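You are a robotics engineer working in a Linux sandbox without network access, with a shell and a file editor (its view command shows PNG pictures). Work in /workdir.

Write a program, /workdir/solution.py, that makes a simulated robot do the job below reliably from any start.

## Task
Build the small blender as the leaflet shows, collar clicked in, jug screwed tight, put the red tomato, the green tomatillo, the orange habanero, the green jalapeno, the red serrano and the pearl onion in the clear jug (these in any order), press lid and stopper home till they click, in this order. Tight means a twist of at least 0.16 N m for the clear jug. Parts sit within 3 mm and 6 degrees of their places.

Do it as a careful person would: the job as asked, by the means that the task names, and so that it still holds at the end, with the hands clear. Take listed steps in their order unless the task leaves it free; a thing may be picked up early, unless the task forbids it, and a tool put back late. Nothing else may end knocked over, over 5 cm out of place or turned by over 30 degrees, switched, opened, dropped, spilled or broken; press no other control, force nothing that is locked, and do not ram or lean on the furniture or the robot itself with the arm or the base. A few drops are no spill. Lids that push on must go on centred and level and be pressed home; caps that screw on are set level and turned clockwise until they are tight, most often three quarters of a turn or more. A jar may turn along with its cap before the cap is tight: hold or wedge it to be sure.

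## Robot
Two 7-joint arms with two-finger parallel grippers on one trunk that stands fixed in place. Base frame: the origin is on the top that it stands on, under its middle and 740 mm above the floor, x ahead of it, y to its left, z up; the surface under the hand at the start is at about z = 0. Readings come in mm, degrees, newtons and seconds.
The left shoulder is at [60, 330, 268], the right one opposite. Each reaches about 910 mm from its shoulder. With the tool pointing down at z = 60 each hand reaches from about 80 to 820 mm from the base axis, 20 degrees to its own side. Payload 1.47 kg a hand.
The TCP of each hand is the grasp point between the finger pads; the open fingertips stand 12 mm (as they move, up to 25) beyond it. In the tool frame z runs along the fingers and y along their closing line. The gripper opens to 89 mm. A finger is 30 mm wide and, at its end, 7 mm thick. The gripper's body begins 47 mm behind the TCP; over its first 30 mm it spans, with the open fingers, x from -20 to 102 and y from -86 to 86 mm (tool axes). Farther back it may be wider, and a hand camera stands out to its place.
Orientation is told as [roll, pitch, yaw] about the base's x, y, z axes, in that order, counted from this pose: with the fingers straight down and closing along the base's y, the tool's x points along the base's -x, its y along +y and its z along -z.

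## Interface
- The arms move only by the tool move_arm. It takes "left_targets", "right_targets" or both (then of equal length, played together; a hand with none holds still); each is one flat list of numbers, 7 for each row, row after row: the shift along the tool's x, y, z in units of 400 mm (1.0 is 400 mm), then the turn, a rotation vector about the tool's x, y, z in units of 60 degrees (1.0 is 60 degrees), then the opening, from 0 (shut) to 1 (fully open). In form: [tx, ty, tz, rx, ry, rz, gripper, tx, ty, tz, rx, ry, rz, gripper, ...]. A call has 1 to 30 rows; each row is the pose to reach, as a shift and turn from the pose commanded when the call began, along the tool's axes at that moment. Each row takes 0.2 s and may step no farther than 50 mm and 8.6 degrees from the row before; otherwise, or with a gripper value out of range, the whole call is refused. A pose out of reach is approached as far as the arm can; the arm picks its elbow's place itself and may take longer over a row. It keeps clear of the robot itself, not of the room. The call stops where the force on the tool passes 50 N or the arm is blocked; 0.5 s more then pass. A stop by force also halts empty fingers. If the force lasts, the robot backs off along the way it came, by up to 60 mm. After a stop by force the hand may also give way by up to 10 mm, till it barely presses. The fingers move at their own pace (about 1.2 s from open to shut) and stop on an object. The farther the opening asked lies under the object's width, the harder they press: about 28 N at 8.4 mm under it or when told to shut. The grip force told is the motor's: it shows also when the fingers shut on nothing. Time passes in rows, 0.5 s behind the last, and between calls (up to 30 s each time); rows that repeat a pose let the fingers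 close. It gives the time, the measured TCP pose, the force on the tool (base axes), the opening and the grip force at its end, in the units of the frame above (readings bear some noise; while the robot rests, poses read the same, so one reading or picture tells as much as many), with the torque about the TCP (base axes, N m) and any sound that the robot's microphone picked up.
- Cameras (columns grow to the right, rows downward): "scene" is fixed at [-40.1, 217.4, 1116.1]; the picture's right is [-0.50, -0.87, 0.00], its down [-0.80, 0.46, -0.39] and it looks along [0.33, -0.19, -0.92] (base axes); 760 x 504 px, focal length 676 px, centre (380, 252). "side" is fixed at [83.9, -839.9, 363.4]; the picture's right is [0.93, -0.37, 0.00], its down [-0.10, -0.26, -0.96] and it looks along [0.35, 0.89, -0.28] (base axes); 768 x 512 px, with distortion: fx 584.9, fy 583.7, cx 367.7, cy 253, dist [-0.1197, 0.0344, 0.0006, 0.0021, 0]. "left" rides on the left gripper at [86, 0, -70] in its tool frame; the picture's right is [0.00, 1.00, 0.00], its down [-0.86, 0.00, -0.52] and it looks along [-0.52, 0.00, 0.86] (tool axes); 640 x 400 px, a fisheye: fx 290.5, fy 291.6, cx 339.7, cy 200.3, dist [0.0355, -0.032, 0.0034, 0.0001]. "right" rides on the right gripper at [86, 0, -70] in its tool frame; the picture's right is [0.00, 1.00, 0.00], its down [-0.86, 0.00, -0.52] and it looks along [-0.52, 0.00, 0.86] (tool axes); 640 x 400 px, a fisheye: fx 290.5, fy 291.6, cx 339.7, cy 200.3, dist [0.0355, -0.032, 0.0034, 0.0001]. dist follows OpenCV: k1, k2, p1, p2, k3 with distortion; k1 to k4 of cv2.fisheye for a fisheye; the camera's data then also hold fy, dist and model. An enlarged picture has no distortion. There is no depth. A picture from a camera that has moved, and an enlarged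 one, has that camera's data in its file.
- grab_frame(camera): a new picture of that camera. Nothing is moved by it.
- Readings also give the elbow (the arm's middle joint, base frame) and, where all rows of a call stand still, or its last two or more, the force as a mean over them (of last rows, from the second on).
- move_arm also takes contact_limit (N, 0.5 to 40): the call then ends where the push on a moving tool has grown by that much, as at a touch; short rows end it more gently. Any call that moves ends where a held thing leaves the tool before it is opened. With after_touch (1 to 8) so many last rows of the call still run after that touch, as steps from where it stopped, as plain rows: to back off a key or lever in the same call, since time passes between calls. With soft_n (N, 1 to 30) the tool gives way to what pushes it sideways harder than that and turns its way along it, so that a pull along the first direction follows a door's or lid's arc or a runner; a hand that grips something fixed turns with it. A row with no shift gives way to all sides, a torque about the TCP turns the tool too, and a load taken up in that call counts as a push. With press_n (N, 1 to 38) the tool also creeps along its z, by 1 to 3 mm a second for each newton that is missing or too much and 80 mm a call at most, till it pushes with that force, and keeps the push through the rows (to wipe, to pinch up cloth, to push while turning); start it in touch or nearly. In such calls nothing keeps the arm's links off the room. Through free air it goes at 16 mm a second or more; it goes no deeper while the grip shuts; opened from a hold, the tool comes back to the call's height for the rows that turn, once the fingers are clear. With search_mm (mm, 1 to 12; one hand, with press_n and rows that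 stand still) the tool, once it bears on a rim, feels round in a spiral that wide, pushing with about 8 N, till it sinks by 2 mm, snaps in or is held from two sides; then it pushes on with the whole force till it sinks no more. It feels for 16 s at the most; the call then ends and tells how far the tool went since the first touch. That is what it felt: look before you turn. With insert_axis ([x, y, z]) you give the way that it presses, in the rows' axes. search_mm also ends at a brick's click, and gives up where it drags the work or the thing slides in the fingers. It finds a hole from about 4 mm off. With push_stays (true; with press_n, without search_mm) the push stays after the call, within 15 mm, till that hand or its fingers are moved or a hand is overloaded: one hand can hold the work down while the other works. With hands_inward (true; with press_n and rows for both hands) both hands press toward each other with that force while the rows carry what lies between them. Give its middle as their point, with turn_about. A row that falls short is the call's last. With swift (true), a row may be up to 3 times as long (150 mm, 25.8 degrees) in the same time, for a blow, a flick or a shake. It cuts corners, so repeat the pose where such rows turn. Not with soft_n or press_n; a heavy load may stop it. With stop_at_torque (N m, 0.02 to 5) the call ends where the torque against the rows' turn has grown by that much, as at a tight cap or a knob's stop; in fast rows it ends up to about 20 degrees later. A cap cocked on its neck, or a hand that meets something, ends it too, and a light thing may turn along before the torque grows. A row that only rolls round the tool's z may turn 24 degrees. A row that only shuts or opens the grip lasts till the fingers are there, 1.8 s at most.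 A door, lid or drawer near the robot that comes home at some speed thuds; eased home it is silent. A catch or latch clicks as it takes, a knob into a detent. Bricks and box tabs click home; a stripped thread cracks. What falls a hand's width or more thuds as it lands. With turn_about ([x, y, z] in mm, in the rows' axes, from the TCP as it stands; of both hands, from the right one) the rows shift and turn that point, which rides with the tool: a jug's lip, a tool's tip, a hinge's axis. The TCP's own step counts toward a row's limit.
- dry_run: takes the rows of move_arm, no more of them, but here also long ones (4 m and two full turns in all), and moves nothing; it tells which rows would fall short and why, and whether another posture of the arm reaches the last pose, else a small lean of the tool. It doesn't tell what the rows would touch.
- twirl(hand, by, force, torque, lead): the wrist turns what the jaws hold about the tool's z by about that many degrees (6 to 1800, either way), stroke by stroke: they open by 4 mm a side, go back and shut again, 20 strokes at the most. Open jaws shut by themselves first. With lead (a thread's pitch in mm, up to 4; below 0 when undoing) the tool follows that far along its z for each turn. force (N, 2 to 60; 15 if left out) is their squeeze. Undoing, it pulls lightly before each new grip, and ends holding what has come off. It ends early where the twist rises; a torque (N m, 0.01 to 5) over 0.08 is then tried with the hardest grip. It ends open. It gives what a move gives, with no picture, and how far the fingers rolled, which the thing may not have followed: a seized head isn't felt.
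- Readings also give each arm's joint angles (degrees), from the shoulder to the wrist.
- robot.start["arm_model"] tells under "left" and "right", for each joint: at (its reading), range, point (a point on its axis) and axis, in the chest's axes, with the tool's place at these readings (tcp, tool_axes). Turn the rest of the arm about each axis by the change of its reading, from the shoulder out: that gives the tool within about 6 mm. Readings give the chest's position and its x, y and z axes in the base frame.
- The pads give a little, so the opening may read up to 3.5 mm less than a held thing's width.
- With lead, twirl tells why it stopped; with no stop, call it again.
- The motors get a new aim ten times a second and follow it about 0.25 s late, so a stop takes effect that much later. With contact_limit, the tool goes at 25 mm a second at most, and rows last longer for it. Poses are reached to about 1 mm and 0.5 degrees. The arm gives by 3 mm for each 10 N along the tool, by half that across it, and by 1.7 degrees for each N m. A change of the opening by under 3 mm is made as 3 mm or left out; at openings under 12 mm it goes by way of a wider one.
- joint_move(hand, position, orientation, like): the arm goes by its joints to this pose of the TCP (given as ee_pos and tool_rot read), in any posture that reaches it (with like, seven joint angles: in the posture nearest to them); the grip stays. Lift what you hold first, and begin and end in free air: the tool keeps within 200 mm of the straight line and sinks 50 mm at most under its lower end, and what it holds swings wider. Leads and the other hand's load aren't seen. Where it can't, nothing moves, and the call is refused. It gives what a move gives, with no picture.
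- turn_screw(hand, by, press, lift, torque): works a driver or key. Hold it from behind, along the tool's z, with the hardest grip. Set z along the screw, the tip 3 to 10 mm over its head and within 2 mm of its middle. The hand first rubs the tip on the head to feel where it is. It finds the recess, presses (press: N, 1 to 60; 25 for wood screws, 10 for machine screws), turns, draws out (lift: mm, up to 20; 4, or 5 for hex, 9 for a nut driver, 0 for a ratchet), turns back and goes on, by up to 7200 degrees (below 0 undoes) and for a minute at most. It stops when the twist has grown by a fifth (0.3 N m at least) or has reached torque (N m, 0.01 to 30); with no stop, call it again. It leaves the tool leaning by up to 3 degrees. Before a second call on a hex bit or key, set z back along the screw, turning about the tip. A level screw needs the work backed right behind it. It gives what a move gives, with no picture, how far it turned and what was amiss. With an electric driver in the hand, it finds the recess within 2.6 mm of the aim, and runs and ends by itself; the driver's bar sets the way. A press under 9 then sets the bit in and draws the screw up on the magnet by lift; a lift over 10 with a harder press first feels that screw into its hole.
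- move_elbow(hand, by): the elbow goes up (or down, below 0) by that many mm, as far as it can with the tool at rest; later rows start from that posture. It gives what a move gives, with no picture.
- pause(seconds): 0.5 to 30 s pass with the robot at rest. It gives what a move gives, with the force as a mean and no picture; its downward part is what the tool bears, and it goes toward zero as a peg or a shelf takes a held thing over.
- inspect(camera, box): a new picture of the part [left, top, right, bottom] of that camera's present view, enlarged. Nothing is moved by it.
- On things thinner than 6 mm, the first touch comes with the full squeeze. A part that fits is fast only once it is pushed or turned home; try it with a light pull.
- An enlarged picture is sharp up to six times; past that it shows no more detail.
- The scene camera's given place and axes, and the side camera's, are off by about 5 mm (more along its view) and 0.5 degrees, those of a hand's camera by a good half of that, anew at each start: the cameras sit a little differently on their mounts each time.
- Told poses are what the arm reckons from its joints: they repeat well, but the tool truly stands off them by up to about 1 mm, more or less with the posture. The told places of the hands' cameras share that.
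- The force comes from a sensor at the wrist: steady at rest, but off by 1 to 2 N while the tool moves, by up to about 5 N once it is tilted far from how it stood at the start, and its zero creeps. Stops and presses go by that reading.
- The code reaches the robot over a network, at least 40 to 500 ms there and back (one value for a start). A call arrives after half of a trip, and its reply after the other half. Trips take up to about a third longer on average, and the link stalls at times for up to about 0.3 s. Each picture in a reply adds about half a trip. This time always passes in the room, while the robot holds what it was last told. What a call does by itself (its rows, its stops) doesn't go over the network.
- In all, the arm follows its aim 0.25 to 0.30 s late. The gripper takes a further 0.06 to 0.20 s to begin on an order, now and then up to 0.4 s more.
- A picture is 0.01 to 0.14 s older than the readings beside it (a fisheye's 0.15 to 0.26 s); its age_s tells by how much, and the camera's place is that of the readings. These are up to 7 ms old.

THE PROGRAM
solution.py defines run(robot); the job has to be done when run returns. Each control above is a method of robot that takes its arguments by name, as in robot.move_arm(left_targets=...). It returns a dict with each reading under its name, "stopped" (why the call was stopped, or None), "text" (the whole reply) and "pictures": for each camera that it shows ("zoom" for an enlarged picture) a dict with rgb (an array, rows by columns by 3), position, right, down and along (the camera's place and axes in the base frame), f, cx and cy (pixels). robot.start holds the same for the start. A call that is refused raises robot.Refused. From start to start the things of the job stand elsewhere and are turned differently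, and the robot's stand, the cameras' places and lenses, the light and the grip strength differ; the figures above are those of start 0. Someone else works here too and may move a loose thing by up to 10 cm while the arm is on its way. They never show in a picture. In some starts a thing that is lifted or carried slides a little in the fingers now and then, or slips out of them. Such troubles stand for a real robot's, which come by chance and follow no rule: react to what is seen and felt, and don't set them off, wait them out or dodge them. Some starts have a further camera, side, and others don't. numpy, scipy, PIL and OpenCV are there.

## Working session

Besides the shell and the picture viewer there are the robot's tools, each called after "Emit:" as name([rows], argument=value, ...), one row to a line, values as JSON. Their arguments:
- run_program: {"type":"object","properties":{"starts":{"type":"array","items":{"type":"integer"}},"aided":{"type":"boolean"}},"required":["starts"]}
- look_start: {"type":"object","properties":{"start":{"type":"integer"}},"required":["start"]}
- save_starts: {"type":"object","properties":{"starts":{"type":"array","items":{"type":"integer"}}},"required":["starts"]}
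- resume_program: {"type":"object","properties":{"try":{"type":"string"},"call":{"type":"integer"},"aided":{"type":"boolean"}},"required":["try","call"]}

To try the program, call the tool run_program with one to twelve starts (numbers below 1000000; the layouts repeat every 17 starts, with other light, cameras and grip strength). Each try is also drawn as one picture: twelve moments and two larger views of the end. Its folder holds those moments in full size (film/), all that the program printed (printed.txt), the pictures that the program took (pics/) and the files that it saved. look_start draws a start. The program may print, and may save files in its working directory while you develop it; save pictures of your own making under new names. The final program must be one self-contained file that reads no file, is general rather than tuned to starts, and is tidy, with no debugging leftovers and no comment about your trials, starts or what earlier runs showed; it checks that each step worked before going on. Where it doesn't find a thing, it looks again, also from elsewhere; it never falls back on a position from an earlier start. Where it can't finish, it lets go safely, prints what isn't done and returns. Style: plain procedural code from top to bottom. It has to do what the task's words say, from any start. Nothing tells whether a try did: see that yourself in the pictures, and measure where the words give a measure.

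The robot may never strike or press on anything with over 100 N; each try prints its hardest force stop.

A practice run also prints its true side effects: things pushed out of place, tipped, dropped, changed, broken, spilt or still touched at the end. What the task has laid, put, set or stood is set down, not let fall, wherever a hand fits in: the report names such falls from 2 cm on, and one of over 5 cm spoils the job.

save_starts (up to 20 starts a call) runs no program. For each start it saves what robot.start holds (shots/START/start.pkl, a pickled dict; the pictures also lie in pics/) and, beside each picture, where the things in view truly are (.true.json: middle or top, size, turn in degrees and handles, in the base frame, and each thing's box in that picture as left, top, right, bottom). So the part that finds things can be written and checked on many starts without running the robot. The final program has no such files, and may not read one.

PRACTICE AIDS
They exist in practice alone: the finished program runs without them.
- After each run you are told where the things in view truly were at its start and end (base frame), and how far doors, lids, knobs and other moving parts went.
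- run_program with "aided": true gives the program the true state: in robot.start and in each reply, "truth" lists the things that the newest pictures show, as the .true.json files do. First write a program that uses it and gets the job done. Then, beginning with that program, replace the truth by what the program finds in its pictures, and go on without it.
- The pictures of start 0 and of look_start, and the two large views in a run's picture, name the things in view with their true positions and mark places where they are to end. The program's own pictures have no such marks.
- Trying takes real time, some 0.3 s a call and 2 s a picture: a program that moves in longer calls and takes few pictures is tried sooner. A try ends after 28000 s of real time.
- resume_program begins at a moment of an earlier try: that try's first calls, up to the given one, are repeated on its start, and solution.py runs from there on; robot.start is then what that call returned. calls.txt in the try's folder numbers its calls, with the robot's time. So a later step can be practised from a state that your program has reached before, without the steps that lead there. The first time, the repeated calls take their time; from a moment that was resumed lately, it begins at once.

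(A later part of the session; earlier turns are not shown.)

Emit:
run_program(starts=[55,64,28,101,106,111,116,121,126,131,136,141], aided=true)

```text
start 55: the program ran to its end; ended at 1229 s after 896 calls; force stops 0; side effects: none; picture: runs/049_start55/film.png
truly, at the start (base frame, mm): teal motor unit middle [324.0, 84.0, 52.0], turned -179.0 degrees; steel rotor middle [437.0, 295.0, 27.0], turned -40.0 degrees; red gasket middle [288.0, 330.0, 18.0], turned -90.0 degrees; black jug collar middle [318.0, 247.0, 18.0], turned -109.0 degrees; clear jug middle [431.0, 444.0, 44.0], turned 2.0 degrees; red tomato middle [476.0, -370.0, 26.0], turned -17.0 degrees; mini jug top [408.0, 487.0, 50.0], turned 2.0 degrees; green tomatillo middle [437.0, -309.0, 23.0], turned -17.0 degrees; orange habanero middle [418.0, -408.0, 23.0], turned -17.0 degrees; green jalapeno middle [351.0, -452.0, 16.0], turned 41.0 degrees; red serrano middle [311.0, -393.0, 14.0], turned 22.0 degrees; pearl onion middle [379.0, -349.0, 24.0], turned -57.0 degrees; teal jug lid middle [347.0, -236.0, 22.0], turned 123.0 degrees; black lid stopper middle [248.0, -324.0, 20.0], turned 123.0 degrees; blender leaflet middle [628.0, 102.0, 133.0], turned -91.0 degrees; grey prep board middle [337.0, -332.0, 4.0], turned 123.0 degrees
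truly, at the end (base frame, mm): teal motor unit middle [323.0, 84.0, 52.0], turned 177.0 degrees; steel rotor middle [323.0, 81.0, 105.0], turned -88.0 degrees; red gasket middle [324.0, 79.0, 102.0], turned -140.0 degrees; black jug collar middle [323.0, 80.0, 102.0], turned 177.0 degrees; clear jug middle [339.0, 95.0, 179.0], turned 43.0 degrees; red tomato middle [334.0, 76.0, 139.0], turned 92.0 degrees; mini jug top [323.0, 80.0, 136.0], turned 43.0 degrees; green tomatillo middle [301.0, 85.0, 148.0], turned 73.0 degrees; orange habanero middle [324.0, 105.0, 153.0], turned -131.0 degrees; green jalapeno middle [314.0, 62.0, 156.0], turned 57.0 degrees; red serrano middle [318.0, 88.0, 170.0], turned 43.0 degrees; pearl onion middle [349.0, 76.0, 170.0], turned -7.0 degrees; teal jug lid middle [323.0, 80.0, 260.0], turned -175.0 degrees; black lid stopper middle [323.0, 80.0, 276.0], turned 78.0 degrees; striped tortilla cloth middle [330.0, 608.0, 18.0], its own corners [[436.0, 572.0, 4.0], [384.0, 652.0, 7.0], [282.0, 581.0, 8.0], [367.0, 604.0, 22.0]], 19% lying open; yellow prep board middle [370.0, 345.0, 10.0], turned -90.0 degrees
truly, parts that move: window handle turns from 0 (shut) to 90 (open) degrees: 0 at the start, 0 to 0 on the way, 0 at the end
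The blender is built, filled and closed.

start 64: the program ran to its end; ended at 1006 s after 787 calls; force stops 0; side effects: none; picture: runs/049_start64/film.png
truly, at the start (base frame, mm): teal motor unit middle [325.0, 36.0, 52.0], turned 104.0 degrees; steel rotor middle [478.0, 192.0, 27.0], turned -121.0 degrees; red gasket middle [288.0, 280.0, 18.0], turned -90.0 degrees; black jug collar middle [309.0, 410.0, 18.0], turned -37.0 degrees; clear jug middle [477.0, 414.0, 44.0], turned 129.0 degrees; red tomato middle [172.0, -241.0, 26.0], turned 151.0 degrees; mini jug top [457.0, 370.0, 50.0], turned 129.0 degrees; green tomatillo middle [198.0, -308.0, 23.0], turned 151.0 degrees; orange habanero middle [237.0, -216.0, 23.0], turned 151.0 degrees; green jalapeno middle [311.0, -186.0, 16.0], turned -151.0 degrees; red serrano middle [338.0, -252.0, 14.0], turned -170.0 degrees; pearl onion middle [263.0, -281.0, 24.0], turned 111.0 degrees; teal jug lid middle [272.0, -398.0, 22.0], turned -69.0 degrees; black lid stopper middle [386.0, -332.0, 20.0], turned -69.0 degrees; grey prep board middle [300.0, -306.0, 4.0], turned -69.0 degrees; yellow prep board middle [370.0, 295.0, 10.0], turned -90.0 degrees
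truly, at the end (base frame, mm): teal motor unit middle [326.0, 37.0, 52.0], turned 101.0 degrees; steel rotor middle [323.0, 37.0, 105.0], turned -157.0 degrees; red gasket middle [323.0, 35.0, 102.0], turned -142.0 degrees; black jug collar middle [323.0, 36.0, 102.0], turned -82.0 degrees; clear jug middle [301.0, 32.0, 179.0], turned -170.0 degrees; red tomato middle [325.0, 24.0, 139.0], turned 148.0 degrees; mini jug top [323.0, 36.0, 136.0], turned -170.0 degrees; green tomatillo middle [316.0, 57.0, 146.0], turned -158.0 degrees; orange habanero middle [337.0, 13.0, 167.0], turned -135.0 degrees; green jalapeno middle [343.0, 56.0, 149.0], turned 95.0 degrees; red serrano middle [344.0, 37.0, 153.0], turned -49.0 degrees; pearl onion middle [298.0, 35.0, 164.0], turned 123.0 degrees; teal jug lid middle [323.0, 36.0, 260.0], turned -55.0 degrees; black lid stopper middle [323.0, 36.0, 276.0], turned -9.0 degrees; striped tortilla cloth middle [330.0, 558.0, 18.0], its own corners [[436.0, 522.0, 4.0], [384.0, 602.0, 7.0], [282.0, 531.0, 8.0], [367.0, 554.0, 22.0]], 19% lying open
truly, parts that move: window handle turns from 0 (shut) to 90 (open) degrees: 0 at the start, 0 to 0 on the way, 0 at the end
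The blender is built, filled and closed.

start 28: the program ran to its end; ended at 1008 s after 760 calls; force stops 0; side effects: none; picture: runs/049_start28/film.png
truly, at the start (base frame, mm): teal motor unit middle [408.0, -264.0, 52.0], turned -68.0 degrees; steel rotor middle [334.0, 159.0, 27.0], turned -43.0 degrees; red gasket middle [282.0, 48.0, 18.0], turned -97.0 degrees; black jug collar middle [451.0, -57.0, 18.0], turned 40.0 degrees; clear jug middle [524.0, 161.0, 43.0], turned -20.0 degrees; red tomato middle [217.0, -726.0, 26.0], turned -112.0 degrees; mini jug top [519.0, 209.0, 50.0], turned -20.0 degrees; green tomatillo middle [280.0, -692.0, 23.0], turned -112.0 degrees; orange habanero middle [184.0, -665.0, 23.0], turned -112.0 degrees; green jalapeno middle [145.0, -595.0, 16.0], turned -54.0 degrees; red serrano middle [207.0, -560.0, 14.0], turned -73.0 degrees; pearl onion middle [246.0, -631.0, 24.0], turned -152.0 degrees; teal jug lid middle [361.0, -608.0, 22.0], turned 28.0 degrees; black lid stopper middle [282.0, -503.0, 20.0], turned 28.0 degrees; yellow prep board middle [365.0, 53.0, 10.0], turned -97.0 degrees; blender leaflet middle [630.0, -230.0, 133.0], turned -91.0 degrees
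truly, at the end (base frame, mm): teal motor unit middle [405.0, -265.0, 52.0], turned -73.0 degrees; steel rotor middle [408.0, -264.0, 105.0], turned -116.0 degrees; red gasket middle [410.0, -265.0, 102.0], turned -57.0 degrees; black jug collar middle [409.0, -264.0, 102.0], turned -73.0 degrees; clear jug middle [430.0, -269.0, 179.0], turned -13.0 degrees; red tomato middle [421.0, -261.0, 139.0], turned 2.0 degrees; mini jug top [409.0, -264.0, 136.0], turned -13.0 degrees; green tomatillo middle [388.0, -273.0, 146.0], turned -62.0 degrees; orange habanero middle [415.0, -288.0, 156.0], turned 31.0 degrees; green jalapeno middle [410.0, -264.0, 169.0], turned 6.0 degrees; red serrano middle [423.0, -235.0, 156.0], turned -22.0 degrees; pearl onion middle [396.0, -241.0, 159.0], turned -162.0 degrees; teal jug lid middle [409.0, -264.0, 260.0], turned 65.0 degrees; black lid stopper middle [409.0, -264.0, 276.0], turned 63.0 degrees; grey prep board middle [266.0, -591.0, 4.0], turned 28.0 degrees; striped tortilla cloth middle [330.0, 308.0, 18.0], its own corners [[436.0, 272.0, 4.0], [384.0, 352.0, 7.0], [282.0, 281.0, 8.0], [367.0, 304.0, 22.0]], 19% lying open
truly, parts that move: window handle turns from 0 (shut) to 90 (open) degrees: 0 at the start, 0 to 0 on the way, 0 at the end
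The blender is built, filled and closed.

start 101: the program ran to its end; ended at 1051 s after 834 calls; force stops 0; side effects: none; picture: runs/049_start101/film.png
truly, at the start (base frame, mm): teal motor unit middle [290.0, -217.0, 52.0], turned -160.0 degrees; steel rotor middle [454.0, -45.0, 27.0], turned -24.0 degrees; red gasket middle [288.0, 30.0, 18.0], turned -90.0 degrees; black jug collar middle [204.0, 12.0, 14.0], turned 177.0 degrees; clear jug middle [438.0, 185.0, 44.0], turned 8.0 degrees; red tomato middle [203.0, -438.0, 26.0], turned 115.0 degrees; mini jug top [410.0, 225.0, 50.0], turned 8.0 degrees; green tomatillo middle [185.0, -508.0, 23.0], turned 115.0 degrees; orange habanero middle [271.0, -456.0, 23.0], turned 115.0 degrees; green jalapeno middle [348.0, -476.0, 16.0], turned 173.0 degrees; red serrano middle [331.0, -546.0, 14.0], turned 154.0 degrees; pearl onion middle [253.0, -524.0, 24.0], turned 75.0 degrees; teal jug lid middle [190.0, -624.0, 22.0], turned -105.0 degrees; black lid stopper middle [321.0, -639.0, 20.0], turned -105.0 degrees; yellow prep board middle [370.0, 45.0, 10.0], turned -90.0 degrees; blender leaflet middle [620.0, -259.0, 133.0], turned -88.0 degrees
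truly, at the end (base frame, mm): teal motor unit middle [290.0, -216.0, 52.0], turned -164.0 degrees; steel rotor middle [290.0, -221.0, 105.0], turned -52.0 degrees; red gasket middle [292.0, -219.0, 102.0], turned -59.0 degrees; black jug collar middle [291.0, -220.0, 102.0], turned -163.0 degrees; clear jug middle [296.0, -198.0, 179.0], turned 78.0 degrees; red tomato middle [295.0, -209.0, 139.0], turned -158.0 degrees; mini jug top [291.0, -220.0, 136.0], turned 78.0 degrees; green tomatillo middle [275.0, -237.0, 147.0], turned 139.0 degrees; orange habanero middle [309.0, -238.0, 144.0], turned 117.0 degrees; green jalapeno middle [292.0, -225.0, 163.0], turned 121.0 degrees; red serrano middle [313.0, -220.0, 157.0], turned 179.0 degrees; pearl onion middle [301.0, -195.0, 170.0], turned 153.0 degrees; teal jug lid middle [291.0, -220.0, 260.0], turned 66.0 degrees; black lid stopper middle [291.0, -220.0, 276.0], turned -117.0 degrees; grey prep board middle [269.0, -568.0, 4.0], turned -105.0 degrees; striped tortilla cloth middle [330.0, 308.0, 18.0], its own corners [[436.0, 272.0, 4.0], [385.0, 352.0, 7.0], [282.0, 281.0, 8.0], [368.0, 304.0, 22.0]], 19% lying open
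The blender is built, filled and closed.

start 106: the program ran to its end; ended at 1236 s after 883 calls; force stops 0; side effects: none; picture: runs/049_start106/film.png
truly, at the start (base frame, mm): teal motor unit middle [324.0, 84.0, 52.0], turned -179.0 degrees; steel rotor middle [437.0, 295.0, 27.0], turned -40.0 degrees; red gasket middle [288.0, 330.0, 18.0], turned -90.0 degrees; black jug collar middle [318.0, 247.0, 18.0], turned -109.0 degrees; clear jug middle [431.0, 444.0, 44.0], turned 2.0 degrees; red tomato middle [476.0, -370.0, 26.0], turned -17.0 degrees; mini jug top [408.0, 487.0, 50.0], turned 2.0 degrees; green tomatillo middle [437.0, -309.0, 23.0], turned -17.0 degrees; orange habanero middle [418.0, -408.0, 23.0], turned -17.0 degrees; green jalapeno middle [351.0, -452.0, 16.0], turned 41.0 degrees; red serrano middle [311.0, -393.0, 14.0], turned 22.0 degrees; pearl onion middle [379.0, -349.0, 24.0], turned -57.0 degrees; teal jug lid middle [347.0, -236.0, 22.0], turned 123.0 degrees; black lid stopper middle [248.0, -324.0, 20.0], turned 123.0 degrees; grey prep board middle [337.0, -332.0, 4.0], turned 123.0 degrees; yellow prep board middle [370.0, 345.0, 10.0], turned -90.0 degrees
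truly, at the end (base frame, mm): teal motor unit middle [324.0, 86.0, 52.0], turned 178.0 degrees; steel rotor middle [323.0, 83.0, 105.0], turned 19.0 degrees; red gasket middle [324.0, 82.0, 102.0], turned -141.0 degrees; black jug collar middle [324.0, 82.0, 102.0], turned 179.0 degrees; clear jug middle [340.0, 98.0, 179.0], turned 44.0 degrees; red tomato middle [336.0, 80.0, 139.0], turned 86.0 degrees; mini jug top [324.0, 82.0, 136.0], turned 44.0 degrees; green tomatillo middle [307.0, 100.0, 149.0], turned 41.0 degrees; orange habanero middle [336.0, 105.0, 161.0], turned -111.0 degrees; green jalapeno middle [356.0, 78.0, 161.0], turned 77.0 degrees; red serrano middle [328.0, 49.0, 155.0], turned -73.0 degrees; pearl onion middle [305.0, 65.0, 155.0], turned 43.0 degrees; teal jug lid middle [324.0, 82.0, 260.0], turned 142.0 degrees; black lid stopper middle [324.0, 82.0, 276.0], turned 79.0 degrees; striped tortilla cloth middle [330.0, 608.0, 18.0], its own corners [[436.0, 572.0, 4.0], [384.0, 652.0, 7.0], [282.0, 581.0, 8.0], [367.0, 604.0, 22.0]], 19% lying open; yellow prep board middle [370.0, 345.0, 10.0], turned -90.0 degrees
truly, parts that move: window handle turns from 0 (shut) to 90 (open) degrees: 0 at the start, 0 to 0 on the way, 0 at the end
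The blender is built, filled and closed.

start 111: the program ran to its end; ended at 1017 s after 745 calls; force stops 0; side effects: none; picture: runs/049_start111/film.png
truly, at the start (base frame, mm): teal motor unit middle [302.0, -227.0, 52.0], turned -120.0 degrees; steel rotor middle [401.0, 39.0, 27.0], turned -14.0 degrees; red gasket middle [273.0, 50.0, 18.0], turned -88.0 degrees; black jug collar middle [275.0, -27.0, 18.0], turned -88.0 degrees; clear jug middle [352.0, 157.0, 44.0], turned -1.0 degrees; red tomato middle [426.0, -612.0, 26.0], turned 0.0 degrees; mini jug top [331.0, 201.0, 50.0], turned -1.0 degrees; green tomatillo middle [371.0, -565.0, 23.0], turned 0.0 degrees; orange habanero middle [382.0, -665.0, 23.0], turned 0.0 degrees; green jalapeno middle [331.0, -727.0, 16.0], turned 58.0 degrees; red serrano middle [275.0, -683.0, 14.0], turned 39.0 degrees; pearl onion middle [327.0, -620.0, 24.0], turned -40.0 degrees; teal jug lid middle [263.0, -522.0, 22.0], turned 140.0 degrees; black lid stopper middle [195.0, -635.0, 20.0], turned 140.0 degrees; blender leaflet middle [605.0, -240.0, 133.0], turned -91.0 degrees; yellow prep board middle [355.0, 67.0, 10.0], turned -88.0 degrees
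truly, at the end (base frame, mm): teal motor unit middle [302.0, -224.0, 52.0], turned -123.0 degrees; steel rotor middle [305.0, -226.0, 105.0], turned -32.0 degrees; red gasket middle [304.0, -226.0, 101.0], turned -103.0 degrees; black jug collar middle [305.0, -226.0, 102.0], turned -122.0 degrees; clear jug middle [324.0, -215.0, 179.0], turned 28.0 degrees; red tomato middle [316.0, -219.0, 139.0], turned 24.0 degrees; mini jug top [305.0, -226.0, 136.0], turned 28.0 degrees; green tomatillo middle [283.0, -230.0, 146.0], turned 107.0 degrees; orange habanero middle [294.0, -204.0, 161.0], turned 15.0 degrees; green jalapeno middle [326.0, -230.0, 167.0], turned -146.0 degrees; red serrano middle [303.0, -227.0, 166.0], turned -134.0 degrees; pearl onion middle [310.0, -251.0, 156.0], turned 15.0 degrees; teal jug lid middle [305.0, -226.0, 260.0], turned -159.0 degrees; black lid stopper middle [305.0, -226.0, 276.0], turned -144.0 degrees; grey prep board middle [282.0, -617.0, 4.0], turned 140.0 degrees; striped tortilla cloth middle [330.0, 308.0, 18.0], its own corners [[436.0, 272.0, 4.0], [384.0, 352.0, 7.0], [282.0, 281.0, 8.0], [367.0, 304.0, 22.0]], 19% lying open
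truly, parts that move: window handle turns from 0 (shut) to 90 (open) degrees: 0 at the start, 0 to 0 on the way, 0 at the end
The blender is built, filled and closed.

start 116: the program ran to its end; ended at 1211 s after 929 calls; force stops 0; side effects: none; picture: runs/049_start116/film.png
truly, at the start (base frame, mm): teal motor unit middle [413.0, 60.0, 52.0], turned -78.0 degrees; steel rotor middle [366.0, 248.0, 28.0], turned -94.0 degrees; red gasket middle [289.0, 325.0, 18.0], turned -94.0 degrees; black jug collar middle [208.0, 241.0, 14.0], turned -144.0 degrees; clear jug middle [476.0, 392.0, 44.0], turned -66.0 degrees; red tomato middle [355.0, -380.0, 26.0], turned -75.0 degrees; mini jug top [507.0, 429.0, 50.0], turned -66.0 degrees; green tomatillo middle [385.0, -315.0, 23.0], turned -75.0 degrees; orange habanero middle [292.0, -351.0, 23.0], turned -75.0 degrees; green jalapeno middle [218.0, -318.0, 16.0], turned -17.0 degrees; red serrano middle [247.0, -253.0, 14.0], turned -36.0 degrees; pearl onion middle [321.0, -287.0, 24.0], turned -115.0 degrees; teal jug lid middle [399.0, -200.0, 22.0], turned 65.0 degrees; black lid stopper middle [273.0, -163.0, 20.0], turned 65.0 degrees; grey prep board middle [313.0, -242.0, 4.0], turned 65.0 degrees; blender leaflet middle [625.0, 80.0, 133.0], turned -90.0 degrees
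truly, at the end (base frame, mm): teal motor unit middle [414.0, 61.0, 52.0], turned -81.0 degrees; steel rotor middle [417.0, 62.0, 105.0], turned -103.0 degrees; red gasket middle [418.0, 61.0, 102.0], turned -147.0 degrees; black jug collar middle [418.0, 62.0, 102.0], turned -82.0 degrees; clear jug middle [418.0, 84.0, 179.0], turned 90.0 degrees; red tomato middle [414.0, 74.0, 139.0], turned -66.0 degrees; mini jug top [418.0, 62.0, 136.0], turned 90.0 degrees; green tomatillo middle [433.0, 46.0, 146.0], turned 30.0 degrees; orange habanero middle [417.0, 62.0, 170.0], turned -11.0 degrees; green jalapeno middle [408.0, 88.0, 160.0], turned 20.0 degrees; red serrano middle [390.0, 46.0, 173.0], turned -63.0 degrees; pearl onion middle [397.0, 46.0, 152.0], turned -40.0 degrees; teal jug lid middle [418.0, 62.0, 260.0], turned 33.0 degrees; black lid stopper middle [418.0, 62.0, 276.0], turned 104.0 degrees; striped tortilla cloth middle [330.0, 608.0, 18.0], its own corners [[436.0, 572.0, 4.0], [384.0, 652.0, 7.0], [282.0, 581.0, 8.0], [367.0, 604.0, 22.0]], 19% lying open; yellow prep board middle [372.0, 334.0, 10.0], turned -94.0 degrees
truly, parts that move: window handle turns from 0 (shut) to 90 (open) degrees: 0 at the start, 0 to 0 on the way, 0 at the end
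The blender is built, filled and closed.

start 121: the program ran to its end; ended at 964 s after 742 calls; force stops 0; side effects: none; picture: runs/049_start121/film.png
truly, at the start (base frame, mm): teal motor unit middle [319.0, -125.0, 52.0], turned -70.0 degrees; steel rotor middle [382.0, 153.0, 27.0], turned -86.0 degrees; red gasket middle [224.0, 132.0, 18.0], turned -90.0 degrees; black jug collar middle [417.0, 61.0, 18.0], turned 84.0 degrees; clear jug middle [230.0, 275.0, 43.0], turned 90.0 degrees; red tomato middle [203.0, -608.0, 26.0], turned -146.0 degrees; mini jug top [187.0, 254.0, 50.0], turned 90.0 degrees; green tomatillo middle [275.0, -615.0, 23.0], turned -146.0 degrees; orange habanero middle [210.0, -538.0, 23.0], turned -146.0 degrees; green jalapeno middle [217.0, -458.0, 16.0], turned -88.0 degrees; red serrano middle [289.0, -464.0, 14.0], turned -107.0 degrees; pearl onion middle [281.0, -545.0, 24.0], turned 174.0 degrees; teal jug lid middle [388.0, -590.0, 22.0], turned -6.0 degrees; black lid stopper middle [382.0, -459.0, 20.0], turned -6.0 degrees; blender leaflet middle [566.0, -129.0, 133.0], turned -91.0 degrees; red peg middle [10.0, -965.0, 8.0], turned -6.0 degrees
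truly, at the end (base frame, mm): teal motor unit middle [315.0, -125.0, 52.0], turned -76.0 degrees; steel rotor middle [319.0, -125.0, 105.0], turned -133.0 degrees; red gasket middle [318.0, -125.0, 102.0], turned 170.0 degrees; black jug collar middle [319.0, -125.0, 102.0], turned 103.0 degrees; clear jug middle [304.0, -108.0, 179.0], turned 133.0 degrees; red tomato middle [307.0, -131.0, 140.0], turned -48.0 degrees; mini jug top [319.0, -125.0, 136.0], turned 133.0 degrees; green tomatillo middle [338.0, -117.0, 145.0], turned -70.0 degrees; orange habanero middle [333.0, -145.0, 155.0], turned 81.0 degrees; green jalapeno middle [314.0, -140.0, 167.0], turned 58.0 degrees; red serrano middle [340.0, -117.0, 170.0], turned 74.0 degrees; pearl onion middle [311.0, -100.0, 160.0], turned -175.0 degrees; teal jug lid middle [319.0, -125.0, 260.0], turned 57.0 degrees; black lid stopper middle [319.0, -125.0, 276.0], turned 43.0 degrees; grey prep board middle [320.0, -523.0, 4.0], turned -6.0 degrees; striped tortilla cloth middle [280.0, 408.0, 18.0], its own corners [[386.0, 372.0, 4.0], [335.0, 452.0, 7.0], [232.0, 381.0, 8.0], [318.0, 404.0, 22.0]], 19% lying open
truly, parts that move: window handle turns from 0 (shut) to 90 (open) degrees: 0 at the start, 0 to 0 on the way, 0 at the end
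The blender is built, filled and closed.

start 126: the program ran to its end; ended at 927 s after 725 calls; force stops 0; side effects: none; picture: runs/049_start126/film.png
truly, at the start (base frame, mm): teal motor unit middle [361.0, -157.0, 52.0], turned -131.0 degrees; steel rotor middle [430.0, 58.0, 27.0], turned 115.0 degrees; red gasket middle [288.0, 130.0, 18.0], turned -90.0 degrees; black jug collar middle [211.0, 105.0, 14.0], turned 91.0 degrees; clear jug middle [395.0, 293.0, 43.0], turned 77.0 degrees; red tomato middle [312.0, -646.0, 26.0], turned -127.0 degrees; mini jug top [348.0, 282.0, 50.0], turned 77.0 degrees; green tomatillo middle [383.0, -630.0, 23.0], turned -127.0 degrees; orange habanero middle [297.0, -578.0, 23.0], turned -128.0 degrees; green jalapeno middle [278.0, -500.0, 16.0], turned -69.0 degrees; red serrano middle [348.0, -483.0, 14.0], turned -88.0 degrees; pearl onion middle [366.0, -562.0, 24.0], turned -167.0 degrees; teal jug lid middle [482.0, -571.0, 22.0], turned 13.0 degrees; black lid stopper middle [435.0, -448.0, 20.0], turned 13.0 degrees; blender leaflet middle [625.0, -120.0, 133.0], turned -90.0 degrees; yellow prep board middle [370.0, 145.0, 10.0], turned -90.0 degrees
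truly, at the end (base frame, mm): teal motor unit middle [361.0, -157.0, 52.0], turned -131.0 degrees; steel rotor middle [363.0, -158.0, 105.0], turned 104.0 degrees; red gasket middle [363.0, -159.0, 102.0], turned 176.0 degrees; black jug collar middle [364.0, -159.0, 102.0], turned 48.0 degrees; clear jug middle [382.0, -147.0, 179.0], turned 34.0 degrees; red tomato middle [369.0, -170.0, 139.0], turned -40.0 degrees; mini jug top [364.0, -159.0, 136.0], turned 34.0 degrees; green tomatillo middle [354.0, -137.0, 148.0], turned 91.0 degrees; orange habanero middle [389.0, -148.0, 178.0], turned -98.0 degrees; green jalapeno middle [340.0, -166.0, 152.0], turned -40.0 degrees; red serrano middle [339.0, -181.0, 155.0], turned 156.0 degrees; pearl onion middle [362.0, -158.0, 175.0], turned -105.0 degrees; teal jug lid middle [364.0, -159.0, 260.0], turned 76.0 degrees; black lid stopper middle [364.0, -159.0, 276.0], turned 63.0 degrees; striped tortilla cloth middle [330.0, 408.0, 18.0], its own corners [[436.0, 372.0, 4.0], [385.0, 452.0, 7.0], [282.0, 381.0, 8.0], [368.0, 404.0, 22.0]], 19% lying open; grey prep board middle [396.0, -528.0, 4.0], turned 13.0 degrees
truly, parts that move: window handle turns from 0 (shut) to 90 (open) degrees: 0 at the start, 0 to 0 on the way, 0 at the end; window sash turns from 0 (shut) to 80 (open) degrees: 0 at the start, 0 to 0 on the way, 0 at the end
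The blender is built, filled and closed.

start 131: the program ran to its end; ended at 1093 s after 759 calls; force stops 0; side effects: none; picture: runs/049_start131/film.png
truly, at the start (base frame, mm): teal motor unit middle [399.0, 74.0, 52.0], turned -54.0 degrees; steel rotor middle [248.0, 439.0, 27.0], turned 28.0 degrees; red gasket middle [274.0, 331.0, 18.0], turned -87.0 degrees; black jug collar middle [236.0, 241.0, 18.0], turned 31.0 degrees; clear jug middle [510.0, 398.0, 41.0], turned 15.0 degrees; red tomato middle [445.0, -402.0, 26.0], turned -36.0 degrees; mini jug top [478.0, 435.0, 50.0], turned 15.0 degrees; green tomatillo middle [427.0, -332.0, 23.0], turned -36.0 degrees; orange habanero middle [377.0, -419.0, 23.0], turned -36.0 degrees; green jalapeno middle [300.0, -440.0, 16.0], turned 22.0 degrees; red serrano middle [281.0, -370.0, 14.0], turned 3.0 degrees; pearl onion middle [360.0, -351.0, 24.0], turned -76.0 degrees; teal jug lid middle [366.0, -234.0, 22.0], turned 104.0 degrees; black lid stopper middle [244.0, -284.0, 20.0], turned 104.0 degrees; blender leaflet middle [624.0, 63.0, 133.0], turned -89.0 degrees; grey prep board middle [325.0, -321.0, 4.0], turned 104.0 degrees
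truly, at the end (base frame, mm): teal motor unit middle [400.0, 76.0, 52.0], turned -58.0 degrees; steel rotor middle [403.0, 79.0, 105.0], turned -60.0 degrees; red gasket middle [403.0, 77.0, 102.0], turned -155.0 degrees; black jug collar middle [403.0, 78.0, 102.0], turned 121.0 degrees; clear jug middle [388.0, 93.0, 179.0], turned 136.0 degrees; red tomato middle [410.0, 67.0, 139.0], turned 45.0 degrees; mini jug top [403.0, 78.0, 136.0], turned 136.0 degrees; green tomatillo middle [396.0, 100.0, 147.0], turned 3.0 degrees; orange habanero middle [424.0, 93.0, 159.0], turned 12.0 degrees; green jalapeno middle [382.0, 73.0, 150.0], turned -63.0 degrees; red serrano middle [384.0, 57.0, 144.0], turned -77.0 degrees; pearl onion middle [421.0, 58.0, 172.0], turned -9.0 degrees; teal jug lid middle [403.0, 78.0, 260.0], turned 124.0 degrees; black lid stopper middle [403.0, 78.0, 276.0], turned 78.0 degrees; striped tortilla cloth middle [330.0, 608.0, 18.0], its own corners [[436.0, 572.0, 4.0], [384.0, 652.0, 7.0], [282.0, 581.0, 8.0], [367.0, 604.0, 22.0]], 19% lying open; yellow prep board middle [355.0, 350.0, 10.0], turned -87.0 degrees
truly, parts that move: window handle turns from 0 (shut) to 90 (open) degrees: 0 at the start, 0 to 0 on the way, 0 at the end
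The blender is built, filled and closed.

start 136: the program ran to its end; ended at 985 s after 760 calls; force stops 0; side effects: none; picture: runs/049_start136/film.png
truly, at the start (base frame, mm): teal motor unit middle [314.0, 85.0, 52.0], turned -72.0 degrees; steel rotor middle [447.0, 267.0, 27.0], turned 71.0 degrees; red gasket middle [288.0, 330.0, 18.0], turned -90.0 degrees; black jug collar middle [202.0, 312.0, 14.0], turned 176.0 degrees; clear jug middle [426.0, 470.0, 44.0], turned 42.0 degrees; red tomato middle [246.0, -355.0, 26.0], turned -122.0 degrees; mini jug top [381.0, 487.0, 50.0], turned 42.0 degrees; green tomatillo middle [314.0, -333.0, 23.0], turned -122.0 degrees; orange habanero middle [225.0, -289.0, 23.0], turned -123.0 degrees; green jalapeno middle [199.0, -212.0, 16.0], turned -64.0 degrees; red serrano middle [267.0, -189.0, 14.0], turned -83.0 degrees; pearl onion middle [292.0, -267.0, 24.0], turned -162.0 degrees; teal jug lid middle [409.0, -266.0, 22.0], turned 18.0 degrees; black lid stopper middle [350.0, -148.0, 20.0], turned 18.0 degrees; blender leaflet middle [620.0, 103.0, 133.0], turned -88.0 degrees; grey prep board middle [319.0, -231.0, 4.0], turned 18.0 degrees
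truly, at the end (base frame, mm): teal motor unit middle [314.0, 84.0, 52.0], turned -75.0 degrees; steel rotor middle [317.0, 86.0, 105.0], turned 39.0 degrees; red gasket middle [318.0, 85.0, 102.0], turned -138.0 degrees; black jug collar middle [317.0, 85.0, 102.0], turned 103.0 degrees; clear jug middle [302.0, 101.0, 179.0], turned 134.0 degrees; red tomato middle [330.0, 87.0, 139.0], turned -60.0 degrees; mini jug top [317.0, 85.0, 136.0], turned 134.0 degrees; green tomatillo middle [296.0, 81.0, 146.0], turned -69.0 degrees; orange habanero middle [327.0, 61.0, 159.0], turned -135.0 degrees; green jalapeno middle [324.0, 89.0, 167.0], turned -140.0 degrees; red serrano middle [296.0, 78.0, 171.0], turned -92.0 degrees; pearl onion middle [308.0, 110.0, 160.0], turned -154.0 degrees; teal jug lid middle [317.0, 85.0, 260.0], turned 36.0 degrees; black lid stopper middle [317.0, 85.0, 276.0], turned 36.0 degrees; striped tortilla cloth middle [330.0, 608.0, 18.0], its own corners [[436.0, 572.0, 4.0], [384.0, 652.0, 7.0], [282.0, 581.0, 8.0], [367.0, 604.0, 22.0]], 19% lying open; yellow prep board middle [370.0, 345.0, 10.0], turned -90.0 degrees
truly, parts that move: window sash turns from 0 (shut) to 80 (open) degrees: 0 at the start, 0 to 0 on the way, 0 at the end
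The blender is built, filled and closed.

start 141: the program ran to its end; ended at 1111 s after 880 calls; force stops 0; side effects: none; picture: runs/049_start141/film.png
truly, at the start (base frame, mm): teal motor unit middle [304.0, -250.0, 52.0], turned -42.0 degrees; steel rotor middle [273.0, 5.0, 27.0], turned -134.0 degrees; red gasket middle [238.0, 80.0, 18.0], turned -90.0 degrees; black jug collar middle [405.0, 126.0, 18.0], turned -93.0 degrees; clear jug middle [330.0, 233.0, 45.0], turned -174.0 degrees; red tomato middle [370.0, -463.0, 26.0], turned 123.0 degrees; mini jug top [353.0, 191.0, 56.0], turned -174.0 degrees; green tomatillo middle [362.0, -535.0, 23.0], turned 123.0 degrees; orange habanero middle [439.0, -471.0, 23.0], turned 123.0 degrees; green jalapeno middle [519.0, -479.0, 16.0], turned -178.0 degrees; red serrano middle [512.0, -550.0, 14.0], turned 162.0 degrees; pearl onion middle [431.0, -541.0, 24.0], turned 83.0 degrees; teal jug lid middle [385.0, -649.0, 22.0], turned -97.0 degrees; black lid stopper middle [516.0, -644.0, 20.0], turned -97.0 degrees; yellow prep board middle [320.0, 95.0, 10.0], turned -90.0 degrees; blender leaflet middle [574.0, -159.0, 133.0], turned -90.0 degrees
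truly, at the end (base frame, mm): teal motor unit middle [299.0, -249.0, 52.0], turned -50.0 degrees; steel rotor middle [301.0, -248.0, 105.0], turned 163.0 degrees; red gasket middle [303.0, -247.0, 102.0], turned -65.0 degrees; black jug collar middle [302.0, -247.0, 102.0], turned -48.0 degrees; clear jug middle [302.0, -225.0, 179.0], turned 89.0 degrees; red tomato middle [308.0, -259.0, 140.0], turned -145.0 degrees; mini jug top [302.0, -247.0, 136.0], turned 89.0 degrees; green tomatillo middle [296.0, -225.0, 146.0], turned -171.0 degrees; orange habanero middle [276.0, -248.0, 151.0], turned 82.0 degrees; green jalapeno middle [311.0, -273.0, 164.0], turned -158.0 degrees; red serrano middle [297.0, -246.0, 165.0], turned -114.0 degrees; pearl onion middle [326.0, -234.0, 160.0], turned 118.0 degrees; teal jug lid middle [302.0, -247.0, 260.0], turned -129.0 degrees; black lid stopper middle [302.0, -247.0, 276.0], turned -6.0 degrees; striped tortilla cloth middle [280.0, 358.0, 18.0], its own corners [[386.0, 322.0, 4.0], [334.0, 402.0, 7.0], [232.0, 331.0, 8.0], [317.0, 354.0, 22.0]], 19% lying open; grey prep board middle [454.0, -581.0, 4.0], turned -97.0 degrees
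truly, parts that move: window handle turns from 0 (shut) to 90 (open) degrees: 0 at the start, 0 to 0 on the way, 0 at the end; window sash turns from 0 (shut) to 80 (open) degrees: 0 at the start, 0 to 0 on the way, 0 at the end
The blender is built, filled and closed.
```

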